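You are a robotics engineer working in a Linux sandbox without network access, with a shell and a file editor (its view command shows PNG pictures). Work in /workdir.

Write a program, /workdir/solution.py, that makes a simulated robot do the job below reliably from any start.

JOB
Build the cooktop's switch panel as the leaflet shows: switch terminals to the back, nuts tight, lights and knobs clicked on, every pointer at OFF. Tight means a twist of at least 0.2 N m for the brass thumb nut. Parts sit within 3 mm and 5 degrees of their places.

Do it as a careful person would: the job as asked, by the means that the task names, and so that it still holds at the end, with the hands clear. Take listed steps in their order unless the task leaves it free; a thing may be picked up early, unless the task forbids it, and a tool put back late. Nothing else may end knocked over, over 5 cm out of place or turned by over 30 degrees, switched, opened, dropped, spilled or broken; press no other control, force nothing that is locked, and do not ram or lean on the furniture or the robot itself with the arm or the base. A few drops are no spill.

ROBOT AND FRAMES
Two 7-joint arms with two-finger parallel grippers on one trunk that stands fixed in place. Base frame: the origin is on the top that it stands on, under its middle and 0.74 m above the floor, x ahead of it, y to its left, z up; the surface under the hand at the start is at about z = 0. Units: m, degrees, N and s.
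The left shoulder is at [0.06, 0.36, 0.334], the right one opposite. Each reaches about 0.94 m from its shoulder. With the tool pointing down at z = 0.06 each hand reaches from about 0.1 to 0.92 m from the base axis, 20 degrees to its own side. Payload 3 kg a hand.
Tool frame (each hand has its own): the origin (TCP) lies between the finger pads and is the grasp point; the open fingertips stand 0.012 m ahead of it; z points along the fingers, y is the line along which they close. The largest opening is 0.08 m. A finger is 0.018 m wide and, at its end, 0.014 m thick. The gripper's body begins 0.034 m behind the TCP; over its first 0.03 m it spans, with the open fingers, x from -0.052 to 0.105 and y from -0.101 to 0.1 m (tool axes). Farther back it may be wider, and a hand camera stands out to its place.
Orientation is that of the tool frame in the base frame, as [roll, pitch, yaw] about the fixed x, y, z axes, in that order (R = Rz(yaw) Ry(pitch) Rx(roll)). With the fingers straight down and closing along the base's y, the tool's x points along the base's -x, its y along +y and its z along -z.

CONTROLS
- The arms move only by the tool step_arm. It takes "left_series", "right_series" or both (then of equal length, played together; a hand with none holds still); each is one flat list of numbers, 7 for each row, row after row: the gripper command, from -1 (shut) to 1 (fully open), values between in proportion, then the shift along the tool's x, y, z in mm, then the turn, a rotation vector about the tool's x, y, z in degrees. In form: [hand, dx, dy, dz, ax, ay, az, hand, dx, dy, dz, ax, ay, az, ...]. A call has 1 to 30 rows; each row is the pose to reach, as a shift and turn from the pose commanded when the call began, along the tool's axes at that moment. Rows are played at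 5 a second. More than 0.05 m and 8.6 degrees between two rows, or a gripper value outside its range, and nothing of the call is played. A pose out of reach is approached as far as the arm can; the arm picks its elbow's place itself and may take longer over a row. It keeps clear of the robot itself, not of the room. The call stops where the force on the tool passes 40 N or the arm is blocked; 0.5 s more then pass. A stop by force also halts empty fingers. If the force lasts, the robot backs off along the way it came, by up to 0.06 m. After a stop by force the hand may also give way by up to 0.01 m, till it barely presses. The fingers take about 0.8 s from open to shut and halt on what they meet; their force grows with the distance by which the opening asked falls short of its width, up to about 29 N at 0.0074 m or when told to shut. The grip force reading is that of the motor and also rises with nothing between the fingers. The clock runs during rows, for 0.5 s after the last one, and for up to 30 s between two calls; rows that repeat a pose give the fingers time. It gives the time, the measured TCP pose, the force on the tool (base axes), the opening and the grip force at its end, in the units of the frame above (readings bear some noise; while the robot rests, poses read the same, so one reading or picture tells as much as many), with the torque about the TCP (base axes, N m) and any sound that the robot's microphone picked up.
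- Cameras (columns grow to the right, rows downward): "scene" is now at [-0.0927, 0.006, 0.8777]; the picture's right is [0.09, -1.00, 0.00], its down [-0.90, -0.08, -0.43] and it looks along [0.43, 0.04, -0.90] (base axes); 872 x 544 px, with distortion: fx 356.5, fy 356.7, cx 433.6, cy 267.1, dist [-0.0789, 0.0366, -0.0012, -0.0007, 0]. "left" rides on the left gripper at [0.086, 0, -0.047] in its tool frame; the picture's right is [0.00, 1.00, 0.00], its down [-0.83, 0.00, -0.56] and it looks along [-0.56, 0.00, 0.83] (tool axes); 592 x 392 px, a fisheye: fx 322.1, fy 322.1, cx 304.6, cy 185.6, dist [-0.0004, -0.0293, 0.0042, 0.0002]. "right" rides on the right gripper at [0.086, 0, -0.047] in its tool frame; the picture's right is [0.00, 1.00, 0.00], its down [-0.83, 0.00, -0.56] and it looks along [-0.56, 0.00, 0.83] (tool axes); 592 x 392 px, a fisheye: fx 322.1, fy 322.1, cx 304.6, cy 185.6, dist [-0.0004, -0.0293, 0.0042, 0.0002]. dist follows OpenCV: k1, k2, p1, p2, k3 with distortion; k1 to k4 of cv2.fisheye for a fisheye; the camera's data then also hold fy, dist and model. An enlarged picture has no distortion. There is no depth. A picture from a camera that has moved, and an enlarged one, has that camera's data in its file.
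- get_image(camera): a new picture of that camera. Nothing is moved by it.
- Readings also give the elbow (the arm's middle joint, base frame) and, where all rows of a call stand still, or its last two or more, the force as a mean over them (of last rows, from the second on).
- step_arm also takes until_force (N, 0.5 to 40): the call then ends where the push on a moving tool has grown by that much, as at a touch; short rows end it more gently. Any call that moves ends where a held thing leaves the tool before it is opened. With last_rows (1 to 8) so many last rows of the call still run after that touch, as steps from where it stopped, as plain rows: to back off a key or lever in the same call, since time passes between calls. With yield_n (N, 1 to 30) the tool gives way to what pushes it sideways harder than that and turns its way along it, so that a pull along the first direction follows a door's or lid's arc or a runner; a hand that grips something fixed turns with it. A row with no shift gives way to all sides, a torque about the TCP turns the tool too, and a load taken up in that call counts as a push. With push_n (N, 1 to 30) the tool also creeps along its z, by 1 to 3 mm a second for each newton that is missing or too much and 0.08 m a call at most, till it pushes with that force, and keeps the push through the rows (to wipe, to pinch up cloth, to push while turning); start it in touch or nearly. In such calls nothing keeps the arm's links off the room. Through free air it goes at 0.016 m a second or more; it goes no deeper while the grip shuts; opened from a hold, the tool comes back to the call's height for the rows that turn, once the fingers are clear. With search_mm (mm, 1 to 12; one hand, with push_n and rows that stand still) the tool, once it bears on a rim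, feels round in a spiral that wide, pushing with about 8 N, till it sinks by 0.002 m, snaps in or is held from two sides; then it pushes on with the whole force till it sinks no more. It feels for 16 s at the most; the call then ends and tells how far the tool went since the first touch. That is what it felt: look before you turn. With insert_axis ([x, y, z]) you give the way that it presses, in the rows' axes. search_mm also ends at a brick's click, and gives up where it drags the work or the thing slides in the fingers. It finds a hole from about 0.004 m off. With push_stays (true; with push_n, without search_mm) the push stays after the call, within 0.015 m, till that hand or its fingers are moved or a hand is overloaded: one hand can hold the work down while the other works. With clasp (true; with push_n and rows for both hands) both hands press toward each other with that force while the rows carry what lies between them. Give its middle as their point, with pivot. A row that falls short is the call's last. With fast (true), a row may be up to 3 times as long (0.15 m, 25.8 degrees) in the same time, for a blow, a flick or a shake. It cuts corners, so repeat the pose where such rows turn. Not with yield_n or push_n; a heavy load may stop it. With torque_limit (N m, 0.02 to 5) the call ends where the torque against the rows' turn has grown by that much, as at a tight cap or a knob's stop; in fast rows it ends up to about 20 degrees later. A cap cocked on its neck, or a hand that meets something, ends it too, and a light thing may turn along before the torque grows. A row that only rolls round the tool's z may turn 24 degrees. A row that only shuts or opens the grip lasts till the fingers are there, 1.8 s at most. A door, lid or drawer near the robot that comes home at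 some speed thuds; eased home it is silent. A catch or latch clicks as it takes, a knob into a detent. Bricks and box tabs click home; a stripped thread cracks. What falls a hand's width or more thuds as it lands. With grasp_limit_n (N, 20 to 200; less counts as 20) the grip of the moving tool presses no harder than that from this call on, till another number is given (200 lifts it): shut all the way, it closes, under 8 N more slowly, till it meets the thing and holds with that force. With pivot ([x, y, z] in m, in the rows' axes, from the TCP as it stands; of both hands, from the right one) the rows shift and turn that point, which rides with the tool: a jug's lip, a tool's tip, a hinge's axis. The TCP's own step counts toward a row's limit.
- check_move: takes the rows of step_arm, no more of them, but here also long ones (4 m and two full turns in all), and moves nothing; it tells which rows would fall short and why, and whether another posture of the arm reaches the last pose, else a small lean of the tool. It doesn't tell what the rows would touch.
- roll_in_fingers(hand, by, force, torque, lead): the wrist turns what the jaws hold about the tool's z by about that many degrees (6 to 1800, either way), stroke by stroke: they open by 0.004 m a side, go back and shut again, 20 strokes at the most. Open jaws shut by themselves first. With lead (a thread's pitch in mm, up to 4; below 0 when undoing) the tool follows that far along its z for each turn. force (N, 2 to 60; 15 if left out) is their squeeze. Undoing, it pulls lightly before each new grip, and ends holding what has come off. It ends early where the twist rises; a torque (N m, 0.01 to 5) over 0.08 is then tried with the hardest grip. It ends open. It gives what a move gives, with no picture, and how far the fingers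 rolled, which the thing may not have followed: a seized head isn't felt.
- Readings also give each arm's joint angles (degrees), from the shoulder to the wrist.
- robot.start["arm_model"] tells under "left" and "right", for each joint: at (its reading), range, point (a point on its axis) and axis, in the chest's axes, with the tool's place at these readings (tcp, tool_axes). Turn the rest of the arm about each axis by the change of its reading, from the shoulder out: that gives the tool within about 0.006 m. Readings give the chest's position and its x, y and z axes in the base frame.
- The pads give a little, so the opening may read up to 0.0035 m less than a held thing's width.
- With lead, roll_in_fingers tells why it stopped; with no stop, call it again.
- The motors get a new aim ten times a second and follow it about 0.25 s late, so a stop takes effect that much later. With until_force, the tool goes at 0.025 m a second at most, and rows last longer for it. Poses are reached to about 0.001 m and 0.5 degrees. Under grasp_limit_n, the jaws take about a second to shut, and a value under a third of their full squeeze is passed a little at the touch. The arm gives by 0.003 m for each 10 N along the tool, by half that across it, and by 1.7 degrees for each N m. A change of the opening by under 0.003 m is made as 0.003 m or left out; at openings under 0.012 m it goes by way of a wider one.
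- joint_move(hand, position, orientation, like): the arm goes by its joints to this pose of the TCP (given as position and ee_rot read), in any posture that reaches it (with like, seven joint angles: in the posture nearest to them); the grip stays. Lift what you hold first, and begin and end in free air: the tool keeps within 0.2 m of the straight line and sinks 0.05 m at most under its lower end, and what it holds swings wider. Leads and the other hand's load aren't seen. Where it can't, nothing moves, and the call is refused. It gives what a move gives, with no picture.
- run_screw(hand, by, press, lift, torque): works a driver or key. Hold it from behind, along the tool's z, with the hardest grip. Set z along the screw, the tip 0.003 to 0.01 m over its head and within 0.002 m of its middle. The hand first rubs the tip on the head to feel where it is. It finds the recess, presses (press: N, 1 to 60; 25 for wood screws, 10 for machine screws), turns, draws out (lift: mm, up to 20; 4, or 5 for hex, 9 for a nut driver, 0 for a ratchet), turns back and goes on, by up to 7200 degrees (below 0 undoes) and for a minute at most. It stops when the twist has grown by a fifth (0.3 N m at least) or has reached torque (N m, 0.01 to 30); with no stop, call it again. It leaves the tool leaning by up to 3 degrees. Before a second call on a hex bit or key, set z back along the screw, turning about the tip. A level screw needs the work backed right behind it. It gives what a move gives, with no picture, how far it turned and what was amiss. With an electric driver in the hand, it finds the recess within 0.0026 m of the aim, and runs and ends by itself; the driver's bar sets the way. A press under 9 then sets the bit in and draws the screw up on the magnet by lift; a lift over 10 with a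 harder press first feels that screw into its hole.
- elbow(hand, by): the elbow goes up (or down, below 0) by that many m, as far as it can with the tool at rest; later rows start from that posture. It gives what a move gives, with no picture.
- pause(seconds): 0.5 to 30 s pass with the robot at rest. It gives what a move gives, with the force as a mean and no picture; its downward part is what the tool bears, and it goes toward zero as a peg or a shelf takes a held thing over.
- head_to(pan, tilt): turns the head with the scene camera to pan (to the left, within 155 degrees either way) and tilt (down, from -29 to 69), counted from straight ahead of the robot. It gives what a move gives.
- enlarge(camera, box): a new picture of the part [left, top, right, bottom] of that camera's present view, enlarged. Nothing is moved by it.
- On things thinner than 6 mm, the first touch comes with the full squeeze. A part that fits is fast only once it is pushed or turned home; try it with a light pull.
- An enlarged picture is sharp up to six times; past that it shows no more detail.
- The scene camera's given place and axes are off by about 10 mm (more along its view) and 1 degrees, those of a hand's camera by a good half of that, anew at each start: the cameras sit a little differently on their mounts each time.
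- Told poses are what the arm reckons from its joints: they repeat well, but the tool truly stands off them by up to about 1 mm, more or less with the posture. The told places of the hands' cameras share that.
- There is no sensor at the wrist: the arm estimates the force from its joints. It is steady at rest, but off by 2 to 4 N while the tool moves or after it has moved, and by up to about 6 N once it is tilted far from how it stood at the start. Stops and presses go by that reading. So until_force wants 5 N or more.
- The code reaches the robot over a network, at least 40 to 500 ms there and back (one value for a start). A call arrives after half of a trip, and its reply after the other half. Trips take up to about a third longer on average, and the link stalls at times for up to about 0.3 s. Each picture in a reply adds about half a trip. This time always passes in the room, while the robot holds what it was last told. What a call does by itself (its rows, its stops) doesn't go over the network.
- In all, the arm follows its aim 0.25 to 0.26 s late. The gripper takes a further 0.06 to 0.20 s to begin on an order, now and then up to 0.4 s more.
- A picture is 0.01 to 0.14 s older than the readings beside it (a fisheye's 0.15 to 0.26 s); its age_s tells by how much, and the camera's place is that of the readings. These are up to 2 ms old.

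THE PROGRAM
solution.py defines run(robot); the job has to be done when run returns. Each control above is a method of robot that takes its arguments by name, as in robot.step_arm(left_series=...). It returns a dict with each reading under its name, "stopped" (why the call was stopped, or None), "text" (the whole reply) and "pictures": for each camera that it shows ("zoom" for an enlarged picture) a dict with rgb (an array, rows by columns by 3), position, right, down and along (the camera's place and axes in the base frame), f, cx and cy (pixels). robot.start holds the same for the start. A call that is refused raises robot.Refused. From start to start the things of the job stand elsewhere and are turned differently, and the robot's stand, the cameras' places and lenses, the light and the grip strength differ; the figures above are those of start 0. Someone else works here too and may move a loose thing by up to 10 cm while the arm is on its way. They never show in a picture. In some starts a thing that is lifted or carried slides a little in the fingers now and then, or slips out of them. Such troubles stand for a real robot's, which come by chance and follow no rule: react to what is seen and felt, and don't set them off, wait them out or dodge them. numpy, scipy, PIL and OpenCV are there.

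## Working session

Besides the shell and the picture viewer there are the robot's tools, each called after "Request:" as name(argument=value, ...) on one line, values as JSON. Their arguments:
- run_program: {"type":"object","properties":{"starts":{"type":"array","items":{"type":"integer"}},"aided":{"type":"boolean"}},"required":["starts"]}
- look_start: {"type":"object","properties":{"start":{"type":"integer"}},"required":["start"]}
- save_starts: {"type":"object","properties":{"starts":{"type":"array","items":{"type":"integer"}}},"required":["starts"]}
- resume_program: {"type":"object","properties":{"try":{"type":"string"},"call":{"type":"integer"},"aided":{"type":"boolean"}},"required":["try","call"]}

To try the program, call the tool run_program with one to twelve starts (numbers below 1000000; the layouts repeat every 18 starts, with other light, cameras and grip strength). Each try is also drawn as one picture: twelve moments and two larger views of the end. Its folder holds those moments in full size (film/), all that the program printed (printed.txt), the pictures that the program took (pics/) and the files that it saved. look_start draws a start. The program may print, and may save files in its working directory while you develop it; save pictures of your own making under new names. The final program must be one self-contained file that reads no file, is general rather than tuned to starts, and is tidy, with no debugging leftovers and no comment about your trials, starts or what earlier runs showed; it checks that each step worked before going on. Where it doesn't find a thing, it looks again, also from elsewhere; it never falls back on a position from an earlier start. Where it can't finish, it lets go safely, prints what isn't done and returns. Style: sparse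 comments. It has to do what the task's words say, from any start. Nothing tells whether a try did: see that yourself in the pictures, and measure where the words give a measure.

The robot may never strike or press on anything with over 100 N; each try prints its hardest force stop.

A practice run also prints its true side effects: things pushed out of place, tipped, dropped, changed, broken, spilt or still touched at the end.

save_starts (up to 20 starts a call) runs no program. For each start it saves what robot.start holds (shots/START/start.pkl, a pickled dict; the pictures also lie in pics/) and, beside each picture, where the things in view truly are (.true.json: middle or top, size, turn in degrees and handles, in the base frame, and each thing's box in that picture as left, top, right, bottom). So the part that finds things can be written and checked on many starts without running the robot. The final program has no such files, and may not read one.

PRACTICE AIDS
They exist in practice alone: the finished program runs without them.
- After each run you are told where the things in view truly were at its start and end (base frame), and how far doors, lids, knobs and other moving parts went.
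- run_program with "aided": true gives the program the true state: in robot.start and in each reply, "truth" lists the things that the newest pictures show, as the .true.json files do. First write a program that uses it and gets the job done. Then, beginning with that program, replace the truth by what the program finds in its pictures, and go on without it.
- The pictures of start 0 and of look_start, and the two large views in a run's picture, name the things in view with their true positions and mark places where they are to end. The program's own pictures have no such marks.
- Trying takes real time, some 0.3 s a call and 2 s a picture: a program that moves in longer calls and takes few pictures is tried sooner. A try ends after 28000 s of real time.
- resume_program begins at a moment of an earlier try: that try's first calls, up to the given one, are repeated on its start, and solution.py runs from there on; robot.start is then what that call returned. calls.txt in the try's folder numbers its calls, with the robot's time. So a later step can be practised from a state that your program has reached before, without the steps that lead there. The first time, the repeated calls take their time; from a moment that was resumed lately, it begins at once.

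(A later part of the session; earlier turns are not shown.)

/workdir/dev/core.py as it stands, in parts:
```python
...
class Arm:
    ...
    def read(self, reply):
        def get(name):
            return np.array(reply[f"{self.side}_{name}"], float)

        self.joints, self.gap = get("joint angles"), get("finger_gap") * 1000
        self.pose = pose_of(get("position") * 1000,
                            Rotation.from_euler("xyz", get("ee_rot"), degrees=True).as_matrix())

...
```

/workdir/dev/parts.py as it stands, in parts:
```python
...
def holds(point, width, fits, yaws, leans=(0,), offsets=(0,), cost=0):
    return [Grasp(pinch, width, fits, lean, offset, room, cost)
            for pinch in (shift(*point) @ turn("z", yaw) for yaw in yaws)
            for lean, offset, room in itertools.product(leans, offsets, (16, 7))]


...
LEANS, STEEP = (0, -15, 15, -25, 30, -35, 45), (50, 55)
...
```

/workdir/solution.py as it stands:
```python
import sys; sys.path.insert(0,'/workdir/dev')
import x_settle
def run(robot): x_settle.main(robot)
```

```bash
cd /workdir; sed -n 60,200p dev/parts.py; cat dev/dev.sh; cat dev/build.py
```

```text
        limits = np.r_[(self.normals * self.corners).sum(1), self.top, -self.low] + grown
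        rate = (points - eye) @ normals.T + 1e-9
        reach = (limits - normals @ eye) / rate
        enter, leave = np.where(rate < 0, reach, 0).max(1), np.where(rate > 0, reach, 1).min(1)
        return enter < np.minimum(leave, 1)


def raised(points, z):
    return np.c_[points[:, :2], np.full(len(points), z)]


def box(xs, ys, zs):
    return Solid([(xs[0], ys[0]), (xs[1], ys[0]), (xs[1], ys[1]), (xs[0], ys[1])], *zs)


def drum(radius, zs, x=0.0, y=0.0):
    return Solid(circle(radius * 1.005, 0, x, y, 32)[:, :2], *zs)


def discs(radii, z, x=0.0, y=0.0, count=12):
    return np.vstack([circle(radius, z, x, y, count) for radius in radii])


def around(xs, ys, step):
    return raised(box(xs, ys, (0, 0)).rim(step)[0], 0)


def area(xs, ys, z, step):
    return lattice(xs, ys, (z, z), step)


class Grasp:
    """The pads' lowest bumps at a pinch: a level frame whose y is the line along which the fingers close.

    fits: the part can be mounted from this grasp.
    """

    def __init__(self, pinch, width, fits, lean, offset, room, cost):
        self.pinch, self.width, self.fits, self.opening = pinch, width, fits, width + room
        self.cost = cost + abs(lean) + 3 * abs(offset) + 2 * (16 - room)
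        self.pose = pinch @ shift(offset) @ leaning(lean)


@functools.cache
def leaning(lean):
    return DOWN @ turn("y", lean) @ shift(5.5 * np.sign(lean), 0, -8.4)


def holds(point, width, fits, yaws, leans=(0,), offsets=(0,), cost=0):
    return [Grasp(pinch, width, fits, lean, offset, room, cost)
            for pinch in (shift(*point) @ turn("z", yaw) for yaw in yaws)
            for lean, offset, room in itertools.product(leans, offsets, (16, 7))]


def touches(height, play):
    """Places where the shut fingers, or one finger of the open hand, press their rubber on a flat top."""
    offsets, asides = sorted({0, -play, play}), sorted({0, -47, 47, -47 - play, 47 + play})
    return [Grasp(turn("z", yaw) @ shift(0, aside, height - 2 + abs(spin("y", lean)[2]) @ (3.5, 0, 3.6)),
                  80 * bool(aside), True, lean, offset, 0, abs(aside))
            for yaw, lean, offset, aside in itertools.product(FINE_YAW, (*LEANS[:-1], 42), offsets, asides)]


class Kind:
    """A sort of part as it rests, with its frame under its middle.

    looks: patches of (colour, weight, points) by which it is found; the first is the most striking.
    body: the frame by which it is mounted.
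    """

    def __init__(self, name, solids, looks=(), grasps=(), symmetric=False, body=np.eye(4)):
        self.name, self.solids, self.looks, self.symmetric, self.body = name, solids, looks, symmetric, body
        self.grasps = sorted(grasps, key=lambda grasp: grasp.cost)
        self.cloud = np.vstack([solid.cloud() for solid in solids if solid.top > solid.low])
        low, high = self.cloud.min(0), self.cloud.max(0)
        self.middle, self.half, self.height = (low + high)[:2] / 2, (high - low)[:2] / 2, high[2]
        self.centre = (low + high) / 2

    def unrest(self, pose):
        """How far a pose is tipped from the way that the part rests on the bench."""
        return abs(tilt(pose @ self.body) - 90 * (self.name == "light"))


ANY_YAW, FINE_YAW = range(0, 360, 30), range(0, 360, 15)
BOTH_WAYS, ACROSS = (0, 180), (90, 270)
LEANS, STEEP = (0, -15, 15, -25, 30, -35, 45), (50, 55)
SEATS, POSTS, LAMPS = (99, 33, -33, -99), (152, -152), {"red": 66, "orange": -66}
TERMINALS = (-13.5, -4.5, 4.5, 13.5)

SWITCH = Kind(
    "switch",
    [box((-22, 22), (-20, 20), (0, 23.6)), box((-19, 19), (-17, 17), (24, 25.6)), drum(4.8, (25.6, 31)),
     drum(3, (32, 51))] + [box((22, 31), (y - 3, y + 3), (16.9, 17.7)) for y in TERMINALS],
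    [("grey", 1, np.vstack([around((-16, 16), (-14, 14), 4), around((-11, 11), (-10, 10), 5)]) + [0, 0, 25.6]),
     ("solid", 1, around((-20.5, 20.5), (-18.5, 18.5), 4) + [0, 0, 24]),
     ("bench", 1.5, np.vstack([area((-25, -25), (-20, 20), 0, 5), area((-22, 22), (-23, -23), 0, 5),
                               area((-22, 22), (23, 23), 0, 5)])),
     ("brass", 0.1, np.array([(x, y, 17.7) for x in (26, 28, 30) for y in TERMINALS]))],
    holds((0, 0, 15), 40, True, BOTH_WAYS, LEANS) + holds((0, 0, 40), 6, False, ANY_YAW, LEANS + (55, 70))
    + holds((0, 0, 6), 44, False, ACROSS))
PLATE = Kind(
    "plate",
    [box((-29, 29), (-170, 170), (0, 3))] + [drum(5.7, (3, 3), 0, y) for y in SEATS]
    + [drum(3.5, (3, 3), 0, y) for y in POSTS] + [drum(r, (3, 3), 17, y) for y in LAMPS.values() for r in (4.2, 9)],
    [("red", 0.3, discs([8], 3, 17, 66)), ("grey", 2, around((-25, 25), (-165, 165), 16) + [0, 0, 3]),
     ("bench", 2, around((-34, 34), (-176, 176), 16))],
    [grasp for z in (-3.5, 1.5, 4.4) for grasp in holds((0, 0, z), 58, True, ACROSS, offsets=(0, -8, 8, -16, 16))])
NUT = Kind(
    "nut", [drum(12.4, (4, 15)), drum(7, (0, 4)), drum(3.3, (15, 15))],
    [("brass", 1, discs([6.5, 10], 15)), ("bench", 1.5, discs([16], 0, count=24))],
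    holds((0, 0, 7), 25, True, ANY_YAW) + holds((0, 0, 9), 25, False, FINE_YAW, LEANS[1:] + STEEP, (0, -2, 2)), True)
RING = Kind(
    "ring", [drum(21, (0, 8.3)), drum(5.5, (9, 9))],
    [("black", 1.5, discs([9, 14, 18.5], 9)), ("bench", 1.5, discs([24.5], 0, count=24))],
    holds((0, 0, 5.6), 42, True, ANY_YAW) + holds((0, 0, 6.2), 42, False, FINE_YAW, LEANS[1:], (0, -4, 4)), True)
KNOB = Kind(
    "knob", [drum(18.5, (0, 5.5)), box((-17.5, 17.5), (-5, 5), (8, 23.7)), box((4, 16), (-1.5, 1.5), (24, 24))],
    [("grey", 0.7, discs([9, 13, 16.5], 7)), ("bench", 1.5, discs([22], 0, count=24)),
     ("red", 0.4, area((6, 14), (0, 0), 24, 2)), ("grey", 0.3, area((-14, 1), (-2.5, 2.5), 24, 5))],
    holds((0, 0, 15), 10, True, BOTH_WAYS) + holds((0, 0, 16), 10, False, BOTH_WAYS, LEANS[1:] + STEEP, (0, -8, 8))
    + holds((0, 0, 15), 35, False, ACROSS, LEANS + STEEP) + holds((0, 0, 5), 37, False, ANY_YAW)
    + holds((0, 0, 6.2), 37, False, FINE_YAW, LEANS[1:], (0, -3, 3), cost=40))
LIGHT = Kind(
    "light", [drum(6.5, (0, 10)), drum(4, (-13.5, 0))],
    [("lamp", 1.5, discs([1.5, 4.5], 10.5, count=8)), ("bench", 1.5, discs([10], 0))],
    holds((0, 0, 5.6), 13, True, ANY_YAW), True)
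LYING = shift(5.25, 0, 6.5) @ turn("y", -90)
LYING_LIGHT = Kind(
    "light", [solid.moved(LYING) for solid in LIGHT.solids],
    [("lamp", 1, area((-3.5, 3.5), (-4, 4), 8, 3)), ("grey", 0.7, area((8, 17), (-2, 2), 7, 3)),
     ("bench", 1, around((-9, 23), (-10, 10), 4))],
    holds((0, 0, 6.5), 13, True, [180], [46]) + holds((0, 0, 6.3), 13, False, BOTH_WAYS, LEANS)
    + holds((7, 0, 5.6), 25, False, (60, 90, 120, 240, 270, 300), LEANS)
    + holds((0, 0, 6.3), 16, False, (-25, 25, 155, 205), LEANS, cost=25), True, LYING)
PANEL = Kind(
    "panel",
    [box((-36, 36), (-175, 175), (13, 14.5))] + [box((-17, 17), (y - 17, y + 17), (15.3, 15.3)) for y in SEATS]
    + [box((-50, 50), (-194.5, 194.5), (10, 11.5))]
    + [solid for y in POSTS for solid in (drum(8.4, (14.5, 41.7), 0, y), drum(3, (41.7, 56.5), 0, y))],
    [("brown", 1, area((-12, 12), (87, 111), 15, 8)), ("brown", 1, area((-12, 12), (-45, -21), 15, 8)),
     ("grey", 2, around((-31, 31), (-170, 170), 16) + [0, 0, 14.5]),
     ("grey", 1, area((-28, 28), (168, 168), 14.5, 7)), ("grey", 1, area((-28, 28), (-168, -168), 14.5, 7)),
#!/bin/bash
# dev.sh [args of wrap.main]
printf "import sys; sys.path.insert(0,'/workdir/dev')\nimport wrap\ndef run(robot): wrap.main(robot$1)\n" > /workdir/solution.py
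import re,sys
out=[]
for n in 'core parts plan view sight job'.split():
    s=open('/workdir/dev/%s.py'%n).read()
    s=re.sub(r'^from \w+ import \*\n\n\n','',s,flags=re.M)
    s=re.sub(r'^ *self\.report\(locals\(\)\)\n','',s,flags=re.M)
    s=s.replace('    def report(self, a): pass\n\n','')
    out.append(s.rstrip('\n')+'\n')
s='\n\n'.join(out)
for i,l in enumerate(s.split('\n')):
    if len(l)>120: print('long',i+1,l[:60])
compile(s,'x','exec');open(sys.argv[1] if len(sys.argv)>1 else '/workdir/solution.py','w').write(s);print(s.count('\n'),'lines')
```

```bash
cd /workdir; wc -l dev/{core,parts,plan,view,sight,job}.py; sed -n 1,420p dev/job.py
```

```text
   442 dev/core.py
   270 dev/parts.py
   179 dev/plan.py
   206 dev/view.py
   428 dev/sight.py
   612 dev/job.py
  2137 total
from sight import *


# ---------------------------------------------------------------- assembly

class Step:
    """A part's seat in the panel's frame.

    Heights over the seat: rise, where the part is still clear; stop, where the hand lets go, within slack.
    """

    def __init__(self, name, seat, rise, stop, slack):
        self.name, self.kind, self.seat = name, KINDS[name], shift(*seat)
        self.rise, self.stop, self.slack = rise, stop, slack

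    def __str__(self):
        return f"the {self.name} at {self.seat[1, 3]:+.0f} mm"


STEPS = ([Step(f"{colour} switch", (0, y, 15.1), 14, 0, 2) for colour, y in zip(["brown", "white"] * 2, SEATS)]
         + [Step("plate", (0, 0, 41.7), 29, 0, 1.5)]
         + [Step("nut", (0, y, 44.7), 17, 6, 2.5) for y in POSTS]
         + [Step(f"{colour} light", (17, y, 44.7), 18, 8.5, 2) for colour, y in LAMPS.items()]
         + [Step("ring", (0, y, 44.7), 26, 0, 1.3) for y in SEATS]
         + [Step("knob", (0, y, 54), 17, 1.3, 3) for y in SEATS])
RUN_DOWN = 2200  # the turn that takes a nut from the start of its thread to the plate
FASTENED = (NUT, LIGHT, KNOB)


class Load:
    """A part in a hand: held is its pose in the tool's frame; staging, if any, where it is to be put down."""

    def __init__(self, arm, part, grasp):
        self.arm, self.part, self.grasp, self.held = arm, part, grasp, inv(grasp.pose)
        self.gap = self.seen = self.support = self.staging = None
        self.failures = 0

    def __enter__(self):
        self.before = self.arm.body
        self.arm.bear(carry(self.held, self.part.kind.cloud[::5]))

    def __exit__(self, *_):
        self.arm.body = self.before

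    def gone(self):
        return self.arm.gap < 2 or abs(self.arm.gap - self.gap) > (3 if self.staging is None else 6)

    def attitude(self):
        """The cost and the pose at the origin in which the hand best leaves the part on the bench."""
        kind = self.part.kind
        if not self.part.stray and kind is not LIGHT:
            return 0, np.eye(4)
        options = []
        for lean in range(-40, 60, 5):
            tool = DOWN @ turn("y", lean)
            pose = tool @ self.held
            height = -carry(pose, kind.cloud)[:, 2].min()
            fall = max(1 - height - hand_height(tool, self.grasp.width + 7), 0)
            options.append((4 * kind.unrest(pose) + 12 * fall + abs(lean), shift(*-pose[:2, 3], height + fall) @ pose))
        return min(options, key=lambda option: option[0])


class Job(Sight):
    def __init__(self, robot):
        super().__init__(robot)
        self.load = self.placed = None
        self.lost, self.doubts, self.turned = {}, [], 0

    def seat(self, arm, step):
        return self.panels.get(arm.side, self.panel.pose) @ step.seat

    # Choosing

    def way_to_seat(self, load, step, cloud):
        ways = []
        with load:
            for yaw in FINE_YAW if load.part.kind is LYING_LIGHT else ANY_YAW if step.kind.symmetric else [0]:
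                goal = self.seat(load.arm, step) @ shift(z=step.stop) @ turn("z", yaw)
                tool = goal @ inv(load.held @ load.part.kind.body)
                ways.append(self.way_to(load.arm, tool, load.grasp.width + 7, cloud, step.rise - step.stop))
        return cheapest(ways)

    def pickups(self, part, grasps, bound):
        """Loads and the ways to them, as long as their cost can be under a bound."""
        clouds = {True: self.cloud(part), False: self.cloud()}
        grasps = itertools.compress(grasps, self.off_the_stand([part.pose @ grasp.pose for grasp in grasps]))
        grasps = [(grasp.cost + (0 if grasp.fits else Load(None, part, grasp).attitude()[0]), grasp)
                  for grasp in grasps]
        for cost, grasp in sorted(grasps, key=lambda entry: entry[0]):
            for arm in self.arms if cost < bound() else ():
                way = self.way_to(arm, part.pose @ grasp.pose, grasp.opening, clouds[grasp.fits])
                if way:
                    way.cost += cost
                    yield Load(arm, part, grasp), way

    def direct(self, parts, step):
        """The easiest way to take one of the parts straight to its seat: cost, load and way to it."""
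        best, seats = (np.inf, None, None), {}
        for part in parts:
            for load, way in self.pickups(part, [grasp for grasp in part.grasps() if grasp.fits], lambda: best[0]):
                if way.cost < best[0]:
                    key = (load.arm, part.kind, None if part.kind.symmetric else load.grasp)
                    if key not in seats:
                        seats[key] = self.way_to_seat(load, step, self.cloud(part))
                    if seats[key]:
                        flip = abs(way.joints[4] - seats[key].joints[4]) > 100
                        cost = way.cost + seats[key].cost + flip * (90 if part.kind is PLATE else 25)
                        best = min(best, (cost, load, way), key=lambda entry: entry[0])
        return best

    def free_spots(self, part):
        """Spots of the open bench, the handiest first."""
        spots = carry(self.panel.pose, area((-200, 200), (-500, 400), 0, 40))
        room = cKDTree(self.cloud(part)[:, :2]).query(spots[:, :2])[0] - norm(part.kind.half)
        reach = np.array([norm(spots[:, :2] - arm.shoulder[:2], axis=1) for arm in self.arms])
        distance = norm(spots[:, :2] - part.spot, axis=1)
        cost = (0.3 * distance + 0.2 * norm(spots[:, :2] - self.panel.spot, axis=1)
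                + abs(reach - 470).min(0) + 2 * np.maximum(100 - room, 0))
        usable = (room > 30) & (reach.min(0) > 220) & (norm(spots, axis=1) > 200) & (distance > 25)
        return spots[usable][np.argsort(cost[usable])][:30]

    def way_to_bench(self, load, pose):
        tool, opening = pose @ inv(load.held), load.grasp.width + 7
        with load:
            return self.way_to(load.arm, shift(z=max(0.8 - hand_height(tool, opening), 0)) @ tool, opening,
                               self.cloud(load.part))

    def stagings(self, load):
        """Poses in which the load can be put down, and the ways there."""
        attitude = load.attitude()[1]
        places = [[shift(z=16) @ rest.pose @ turn("z", -heading(attitude[:3, 0]))]
                  for rest in self.parts if rest.kind is REST and load.part.kind is PLATE]
        places += [[shift(*spot) @ turn("z", yaw) for yaw in range(0, 360, 45)] for spot in self.free_spots(load.part)]
        for frames in places:
            poses = [frame @ attitude for frame in frames]
            ways = [(pose, way) for pose in poses for way in [self.way_to_bench(load, pose)] if way]
            yield from sorted(ways, key=lambda entry: entry[1].cost)[:4]

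    def indirect(self, parts, step):
        """A load that is to be put down on the open bench to be grasped anew, and the way to it."""
        pickups, bound = [], np.inf
        for part in parts:
            for load, way in self.pickups(part, part.grasps(), lambda: bound):
                pickups.append((load, way))
                bound = min(bound, way.cost + 25)
        for load, way in sorted(pickups, key=lambda pickup: pickup[1].cost)[:8]:
            costs = []
            for pose, down in itertools.islice(self.stagings(load), 12):
                again = load.part.stray or load.part.kind is LIGHT
                onward = 0 if again else self.direct([Part(load.part.kind, pose)], step)[0]
                costs.append((onward + down.cost + 4 * len(costs), pose))
            cost, load.staging = min(costs, key=lambda entry: entry[0], default=(np.inf, None))
            if cost < np.inf:
                return load, way
        return None, None

    def draws(self, part):
        """Clear courses round and away from the nearest foot of the robot after which a part can be grasped."""
        start, things = part.pose, cKDTree(self.cloud(part)[:, :2])
        outward, courses = self.off_foot(part.spot), []
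        foot, reach = np.r_[part.spot, 0] - outward, norm(outward)
        for angle, out in itertools.product((0, -20, 20, -35, 35, -50, 50), np.add((0, 20), max(148 - reach, 15))):
            course = [shift(*foot) @ turn("z", share * angle) @ shift(*(share ** 2 * out / reach * outward - foot))
                      for share in np.linspace(0, 1, 7)]
            if things.query([(move @ start)[:2, 3] for move in course[1:]])[0].min() > part.kind.half[0] + 5:
                part.pose = course[-1] @ start
                courses += [course] * any(self.pickups(part, part.grasps(), lambda: 50))
                part.pose = start
        return courses

    def way_to_draw(self, part):
        """A touch on a part's top, the way to it, and the course along which it draws the part out."""
        best, courses, cloud = (np.inf, None, None, None), self.draws(part), self.cloud(part)
        places = touches(part.kind.height, 10 * (part.kind is RING)) if courses else []
        for load, way in self.pickups(part, places, lambda: best[0]):
            for i, course in enumerate(courses if way.cost < best[0] else []):
                line = [move @ way.poses[-1] for move in course[::2]] + [course[-1] @ way.poses[1]]
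                whole = (self.hand_clear(line, load.grasp.opening, cloud)
                         and self.way_along(way.arm, way.poses + line[1:], load.grasp.cost + 5 * i))
                if whole and whole.cost < best[0]:
                    whole.poses = way.poses
                    best = (whole.cost, load, whole, course)
        return best[1:]

    # Handling

    def look_again(self, load, way):
        """Looks at a part from above it; gives the way's poses as they follow from that."""
        arm, part, grasp = load.arm, load.part, load.grasp
        name, expected, radius = part.name, part.pose, 130 if part.kind is PLATE else 80
        self.grip(arm, 80)
        if part not in self.note(self.look(arm, expected[:3, 3], (radius, radius, 15)), part.spot, radius + 40):
            self.barred.append(way)
            self.lose(part, expected)
            raise Trouble(f"the {name} is not where it was")
        tool = part.pose @ grasp.pose
        if part.name != name or max(apart(way.poses[-1], tool)) > 12:
            raise Trouble(f"the {name} lies otherwise than thought")
        poses = [shift(*(pose - way.poses[-1])[:3, 3]) @ tool for pose in way.poses]
        if not (self.hand_clear(poses, grasp.opening, self.cloud(part)) and self.reachable(arm, poses[1:])):
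            if max(apart(way.poses[-1], tool)) < 2:
                self.barred.append(way)
            raise Trouble(f"the way to the {name} is not clear")
        return poses

    def pick(self, load, way):
        arm, part, grasp = load.arm, load.part, load.grasp
        self.prepare(arm, part)
        self.enter(way)
        poses = way.poses if part.stray else self.look_again(load, way)
        self.grip(arm, grasp.opening)
        arm.retreat = poses[1::-1]
        if self.glide(arm, poses[1]):
            self.glide(arm, poses[2], speed=25, until_force=10)
        if apart(arm.pose, poses[2])[0] < 3:
            self.grip(arm, 0)
        if not (2 < arm.gap < grasp.opening - 2 if load.staging is not None else abs(arm.gap + 1 - grasp.width) < 2.5):
            self.grip(arm, grasp.opening)
            self.barred.append(way)
            if part.stray:
                self.lose(part, part.pose)
            raise Trouble(f"the fingers did not get hold of the {part.name}")
        load.held[[0, 2], 3] = (inv(arm.pose) @ part.pose)[[0, 2], 3]
        self.load, load.gap = load, arm.gap
        self.parts.remove(part)
        if part.kind is PLATE and not part.stray and part.pose[2, 3] > 8 and not self.count(REST.name):
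            self.parts.append(Part(REST, shift(z=-16) @ part.pose, fixed=True))
        load.__enter__()
        if load.staging is None:
            view = self.see_load()
            pose, load.support = fit([view], part.kind, part.pose, (3, 1, 2, 1, 2, 1), arm.pose @ shift(z=8.4))
            load.seen = inv(arm.pose) @ pose
            self.report(locals())
        if not self.glide(arm, shift(z=12) @ arm.aim, speed=40):
            self.barred.append(way)
            self.lose(part, part.pose)
            self.release()
            raise Trouble(f"the {part.name} did not come up")

    def draw_out(self, part):
        """Draws a part that no grasp gets at to where one does, with a finger on its top; False if it cannot."""
        load, way, course = self.way_to_draw(part)
        if not load:
            return False
        arm = load.arm
        self.prepare(arm, part)
        self.enter(way)
        poses = self.look_again(load, way)
        self.barred.append(way)
        self.grip(arm, load.grasp.opening)
        arm.retreat = poses[1::-1]
        if not self.glide(arm, poses[1], shift(z=7) @ poses[2], speed=60):
            raise Trouble(f"the finger did not get onto the {part.name}")
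        self.glide(arm, *[move @ poses[2] for move in course], speed=60)
        move = min(course, key=lambda move: apart(arm.pose, move @ poses[2])[0])
        part.pose, arm.retreat = move @ part.pose, [move @ pose for pose in arm.retreat]
        self.withdraw(arm)
        return True

    def way_to_slide(self, part):
        """The way to the plate's middle, and on along its length till that is past an end of the panel."""
        cloud, ways = self.cloud(part), []
        middle = shift(*carry(part.pose, (0, 0, 3))) @ turn("z", heading(part.pose[:3, 1]) - 90)
        for sense, arm, yaw, lean in itertools.product((1, -1), self.arms, BOTH_WAYS, (0, -15, 15)):
            to_panel = carry(inv(middle), self.panel.pose[:3, 3])[1]
            length = np.clip(235 + sense * to_panel, 60, 290)
            swept = [carry(inv(middle), thing.pose[:3, 3])[:2] - (0, sense * (170 + length / 2))
                     for thing in self.parts if not thing.fixed and thing is not part]
            cost = 0.2 * length + abs(lean) + 40 * sum((abs(spot) < (50, length / 2 + 20)).all() for spot in swept)
            tool = middle @ turn("z", yaw) @ shift(z=6) @ leaning(lean)
            end = middle @ shift(0, sense * length) @ inv(middle) @ tool
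            poses = [shift(z=90) @ tool, tool, *between(tool, end, 4)]
            if self.hand_clear(poses, 0, cloud):
                ways.append(self.way_along(arm, poses, cost))
        return cheapest(ways)

    def slide_out(self, part):
        """Draws the fallen plate clear of the panel with shut fingers on its face; False if it cannot."""
        way = self.way_to_slide(part)
        if not way:
            return False
        arm, (above, start, *_, end) = way.arm, way.poses
        self.prepare(arm, part)
        self.enter(way)
        self.grip(arm, 0)
        arm.retreat = [above]
        self.glide(arm, shift(z=12) @ start, speed=60)
        self.glide(arm, shift(z=-8) @ start, speed=12, until_force=5)
        self.glide(arm, shift(z=arm.aim[2, 3] - end[2, 3]) @ end, speed=50, push_n=7)
        self.lose(part, shift(*(arm.pose - start)[:2, 3]) @ part.pose)
        self.withdraw(arm)
        return True

    def get_at(self, parts, step):
        """Makes a start on moving one of the parts to the open bench; False if there is no way."""
        load, way = self.indirect(parts, step)
        if load:
            self.pick(load, way)
            return True
        if step.kind is PLATE:
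            return self.slide_out(parts[0])
        return any(self.draw_out(part) for part in parts if part.kind in (RING, NUT, KNOB) and not part.stray)

    def lose(self, part, pose):
        self.parts = [other for other in self.parts if other is not part]
        self.lost[part.name] = pose @ part.kind.body

    def feel(self):
        load = self.load
        if load.gone():
            raise Trouble(f"the {load.part.name} slipped out of the fingers")

    def see_load(self):
        arm, kind = self.load.arm, self.load.part.kind
        radius = min(norm(kind.half) + 12, 110)
        return self.look(arm, carry(arm.pose @ self.load.held, kind.centre), (radius, radius, min(radius, 30)))

    def check_load(self):
        """Measures how the part has slid down or swung in the fingers since the last look."""
        self.feel()
        load, tool, view = self.load, self.load.arm.pose, self.see_load()
        kind, before = load.part.kind, tool @ load.seen
        pinch = shift(*carry(tool, (0, 0, 8.4))) @ turn("z", heading(tool[:3, 1]) - 90)
        freedoms = [(0.6, 0.6, 0.6, 0, 0, 0), (1, 0.6, 10, 0, 0, 0), (3, 0.6, 10, 0, 20, 0)]
        fits = [fit([view], kind, before, freedom, pinch) for freedom in freedoms]
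        best = np.argmax(np.subtract([support for _, support in fits], (0, 0.06, 0.1 if kind is PLATE else 0.35)))
        pose, support = fits[best]
        self.report(locals())
        if support < 0.5 * load.support:
            load.part.stray = True
            raise Trouble(f"the {kind.name} sits askew in the fingers")
        if best < 2:
            # Only the shift across the line of sight can be trusted.
            sight = carry(before, kind.centre) - view.pose[:3, 3]
            up = (0, 0, 1) - sight * sight[2] / (sight @ sight)
            pose = shift(z=min((pose - before)[:3, 3] @ up / (up @ up + 0.03), 0)) @ before
        slide = twist(untwist(inv(tool) @ pose @ inv(load.seen)) * [1, 0, 1, 1, 1, 1])
        length, angle = apart(load.held, slide @ load.held)
        if max(length, angle) > 1.5:
            load.held, load.seen = slide @ load.held, slide @ load.seen
        if angle > 5:
            raise Trouble(f"the {kind.name} has turned in the fingers")

    def report(self, a): pass

    def bring(self, way):
        """Carries the load to the way: low and level if the arm can, so that it cannot fall far."""
        arm, other = way.arm, self.other(way.arm)
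        self.feel()
        if other.parking != way.beside[0]:
            self.withdraw(arm)
            self.make_room(way)
        known = [part.name for part in [*self.parts, self.load.part]]
        unknown = [KINDS[name].height for name, count in NEEDED.items() if known.count(name) < count]
        floor = max([0 if HOLDER.name in known else HOLDER.height, *unknown])
        line = self.low_line(way, min(norm(self.load.part.kind.half), 35), floor)
        if line:
            arm.retreat = []
            if not self.glide(arm, *line, speed=120):
                self.barred.append(way)
                raise Trouble(f"the {arm.side} arm was stopped on its way")
        else:
            self.withdraw(arm)
            self.enter(way)
        arm.retreat = way.poses[1::-1]

    def release(self):
        arm = self.load.arm
        self.grip(arm, max(self.load.grasp.width, self.load.gap + 1) + 8)
        arm.bear([])
        self.load = None
        self.withdraw(arm)

    def set_down(self):
        load, part = self.load, self.load.part
        pose = load.staging
        way = pose is not None and self.way_to_bench(load, pose)
        if not way:
            pose, way = next(self.stagings(load), (None, None))
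        if not way:
            raise Trouble(f"there is no room to put the {part.name} down")
        self.bring(way)
        self.glide(load.arm, way.poses[1], shift(z=12) @ way.poses[2], speed=60)
        self.glide(load.arm, shift(z=-3) @ way.poses[2], speed=15, until_force=5)
        self.feel()
        if part.stray or part.kind is LIGHT:
            self.lose(part, pose)
        else:
            part.pose = shift(*pose[:3, 3]) if part.kind.symmetric else pose
            self.parts.append(part)
        self.release()

    def lower(self, step, goal):
        """Feeds the part in, feeling for the seat if it stops short."""
        load, arm = self.load, self.load.arm

        def short():
            return not self.fast and (arm.pose @ load.held)[2, 3] - goal[2, 3] > step.slack

        tool = goal @ inv(load.held)
        if not self.glide(arm, shift(z=step.rise - step.stop) @ tool, speed=60):
            raise Trouble(f"the hand did not get over the seat of {step}")
        self.glide(arm, shift(z=0 if step.kind is LIGHT else -1.5) @ tool, speed=12, until_force=6)
        for _ in range(2):
            if short():
                self.feel_round(arm)
        self.feel()
        if short():
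            raise Trouble(f"{step} did not go in")

    def place(self, step):
        load, arm = self.load, self.load.arm
        way = self.way_to_seat(load, step, self.cloud())
        load.failures += 1 if way else 2
        if not way:
            raise Trouble(f"the {arm.side} arm does not get to the seat of {step}")
        self.bring(way)
        goal, self.fast, self.turned = way.poses[-1] @ load.held, False, 0
        self.check_load()
        self.lower(step, goal)
```

```bash
cd /workdir; sed -n 420,612p dev/job.py
```

```text
        self.lower(step, goal)
        self.placed = Part(step.kind, self.panel.pose @ step.seat, load.part.colour, fixed=True)
        self.parts.append(self.placed)
        self.release()

    def way_to_turn(self, step):
        """The way down to a nut on its stud and through one stroke of the wrist, and that stroke's angle."""
        for stroke in (120, 60, 30):
            tools = [(arm, self.seat(arm, step) @ shift(z=step.stop) @ turn("z", yaw) @ NUT.grasps[0].pose)
                     for arm in self.arms if arm.side in self.panels for yaw in ANY_YAW]
            way = cheapest(self.way_along(arm, [shift(z=40) @ tool, tool] + between(tool, tool @ turn("z", stroke), 4))
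                           for arm, tool in tools)
            if way:
                return way, stroke
        raise Trouble(f"no hand can turn {step}")

    def stroke(self, arm, start, angle):
        """Turns the nut with the hardest grip. Once it is tight the pads slip, and the opening follows its facets."""
        due = self.turned > RUN_DOWN
        try:
            self.grip(arm, 0)
            openings = [arm.gap]
            for pose in between(start, start @ turn("z", angle), 7 if due else 1):
                if not self.glide(arm, pose, within=8, torque_limit=0.8):
                    break
                openings.append(arm.gap)
            self.turned += apart(start, arm.pose)[1]
            self.fast = due and (np.ptp(openings) > 0.25 or "torque" in self.stopped)
        finally:
            self.grip(arm, 35)

    def tighten(self, step):
        way, angle = self.way_to_turn(step)
        arm = way.arm
        self.enter(way)
        self.barred.append(way)
        self.grip(arm, 35)
        arm.retreat, centred = way.poses[:1], way.poses[1]
        for i in range(int(1.4 * RUN_DOWN / angle)):
            start = shift(z=-min(self.turned / 360, step.stop)) @ centred
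            if not self.glide(arm, start, speed=120 if i else 30):
                raise Trouble(f"the fingers did not get round {step}")
            self.stroke(arm, start, angle)
            centred = shift(*0.5 * (arm.pose - start)[:2, 3]) @ centred
            if self.fast:
                break
        self.withdraw(arm)

    def click(self, step):
        """Presses the placed part home with shut fingers."""
        cloud, touch = self.cloud(self.placed), shift(z=step.kind.height + 12) @ DOWN
        way = cheapest(self.way_to(arm, self.seat(arm, step) @ turn("z", yaw) @ touch, 0, cloud, 16)
                       for arm in self.arms if arm.side in self.panels for yaw in ANY_YAW)
        if not way:
            raise Trouble(f"no hand gets to {step}")
        self.enter(way)
        self.barred.append(way)
        self.grip(way.arm, 0)
        way.arm.retreat = way.poses[1::-1]
        self.glide(way.arm, way.poses[1], shift(z=5) @ way.poses[2], speed=60)
        for force in (18, 28, 34):
            if not self.fast:
                self.glide(way.arm, shift(z=-18) @ way.poses[2], speed=6, until_force=force)
        self.withdraw(way.arm)

    def confirm(self, step):
        """Checks by eye that the placed part sits in its seat."""
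        part, kind = self.placed, step.kind
        arm = min(self.arms, key=lambda arm: norm(arm.pose[:2, 3] - part.spot))
        seat = self.seat(arm, step)

        def seated(pose):
            off = inv(seat) @ pose
            return norm(off[:3, 3]) < 2.8 and (tilt(off) < 8 if kind.symmetric else apart(seat, pose)[1] < 4.5)

        self.grip(arm, 80)
        radius = min(norm(kind.half) + 12, 130)
        with contextlib.suppress(Trouble):
            view = self.look(arm, carry(seat, kind.centre), (radius, radius, 20))
            view.screens += [solid for other in self.parts if other.fixed and other not in (part, self.panel)
                             for solid in other.solids if solid.vertices()[:, 2].max() > seat[2, 3] + 5]
            pose, support = fit([view], kind, seat, leeway(kind, 2.5, 5))
            self.report(locals())
            if support > 0.4 and seated(pose):
                return
        self.parts.remove(part)
        found = self.examine(step.name, carry(seat, kind.centre), seat)
        if seated(found.pose) if found else self.fast:
            self.parts = [other for other in self.parts if other is not found] + [part]
            return
        self.placed, self.lost[step.name] = None, seat
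        raise Trouble(f"{step} does not sit right")

    def recover(self):
        """Gets the hands clear after a mishap."""
        load = self.load
        if load and load.gone():
            self.lose(load.part, load.arm.pose @ load.held)
            self.release()
        for arm in self.arms:
            self.withdraw(arm)

    @contextlib.contextmanager
    def retrying(self):
        try:
            yield
        except Trouble as trouble:
            print(f"Trying again: {trouble}.")
            with contextlib.suppress(Trouble):
                self.recover()

    def take(self, step):
        def loose():
            return [part for part in self.parts if part.name == step.name and not part.fixed]

        if not loose() or (step.name in self.lost and self.count(step.name) < NEEDED[step.name]):
            self.search(step.name, self.lost.pop(step.name, None))
        self.lost.pop(step.name, None)
        if not loose():
            raise LookupError(f"no {step.name} was found")
        strays = [part for part in loose() if part.stray]
        _, load, way = self.direct([] if strays else loose(), step)
        if load:
            self.pick(load, way)
        elif not self.get_at(strays or loose(), step):
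            self.barred = []
            for part in strays or loose():
                self.lose(part, part.pose)
            raise Trouble(f"no way was found to take the {step.name}")

    def do(self, step):
        self.barred, self.placed, tries = [], None, 0
        for _ in range(40):
            load = self.load
            with self.retrying():
                if self.placed and step.kind in FASTENED and not self.fast and tries < 4:
                    tries += 1
                    (self.tighten if step.kind is NUT else self.click)(step)
                elif self.placed:
                    self.confirm(step)
                    if step.kind in FASTENED and not self.fast:
                        self.doubts.append(f"{step} may be loose")
                    return
                elif not load:
                    tries = 0
                    self.take(step)
                elif load.staging is not None or load.part.stray or load.failures > 1:
                    self.set_down()
                else:
                    self.place(step)
        raise LookupError(f"{step} could not be fitted")

    def fetch_early(self, part):
        """Moves a part to the open bench if it would be hard to get at once the panel is built up."""
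        index = max(i for i, step in enumerate(STEPS) if step.name == part.name)
        self.parts += [Part(step.kind, self.panel.pose @ step.seat, fixed=True) for step in STEPS[:index]]
        easy = self.direct([part], STEPS[index])[1]
        del self.parts[len(self.parts) - index:]
        for _ in range(0 if easy else 8):
            with self.retrying():
                if self.load:
                    return self.set_down()
                if part not in self.parts or not self.get_at([part], STEPS[index]):
                    return

    def begin(self):
        unseen = self.orient()
        self.sweep(unseen[unseen[:, 0] > 90], 8)
        for part in [part for part in self.parts if part.name in NEEDED and part.kind not in (SWITCH, PLATE)]:
            if norm(self.panel.cloud[:, :2] - part.spot, axis=1).min() < 110:
                self.fetch_early(part)

    def finish(self):
        """Puts down what is still held, and takes the hands clear."""
        for action in (self.recover, self.set_down, self.release, self.stow):
            with contextlib.suppress(Trouble):
                if self.load or action in (self.recover, self.stow):
                    action()


def run(robot):
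    job, left = Job(robot), list(STEPS)
    try:
        job.begin()
        while left:
            job.do(left[0])
            left.pop(0)
    except (Trouble, LookupError) as trouble:
        print(f"Giving up: {trouble}.")
    job.finish()
    for doubt in job.doubts:
        print(f"Not sure: {doubt}.")
    print("Not done: " + ", ".join(map(str, left)) + "." if left else "The switch panel is built.")
```

```bash
cd /workdir; python - <<'E'
p='dev/parts.py';s=open(p).read()
a="    + holds((7, 0, 5.6), 25, False, (60, 90, 120, 240, 270, 300), LEANS)\n"
b="    + holds((7, 0, 5.6), 25, False, (60, 90, 120, 240, 270, 300), LEANS, cost=45)\n"
assert a in s
open(p,'w').write(s.replace(a,b))
E
python dev/build.py; python -m pyflakes solution.py 2>&1 | head; python - <<'E'
import ast,re,collections
s=open('/workdir/solution.py').read();t=ast.parse(s)
names=collections.Counter(re.findall(r'[A-Za-z_]\w*',s))
for n in ast.walk(t):
    if isinstance(n,(ast.FunctionDef,ast.ClassDef)) and names[n.name]<2: print('unused def',n.name)
    if isinstance(n,ast.Name) and isinstance(n.ctx,ast.Store) and names[n.id]<2: print('unused name',n.id)
    if isinstance(n,ast.Attribute) and isinstance(n.ctx,ast.Store) and names[n.attr]<2: print('unused attr',n.attr)
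E
grep -n "open(\|pickle\|truth\|import" solution.py
```

```text
2127 lines
python3.13: No module named pyflakes
unused def run
unused def __str__
unused def __exit__
6:import contextlib
7:import functools
8:import itertools
10:import cv2
11:import numpy as np
12:from numpy.linalg import inv, norm
13:from scipy.optimize import least_squares
14:from scipy.spatial import cKDTree
15:from scipy.spatial.transform import Rotation
```

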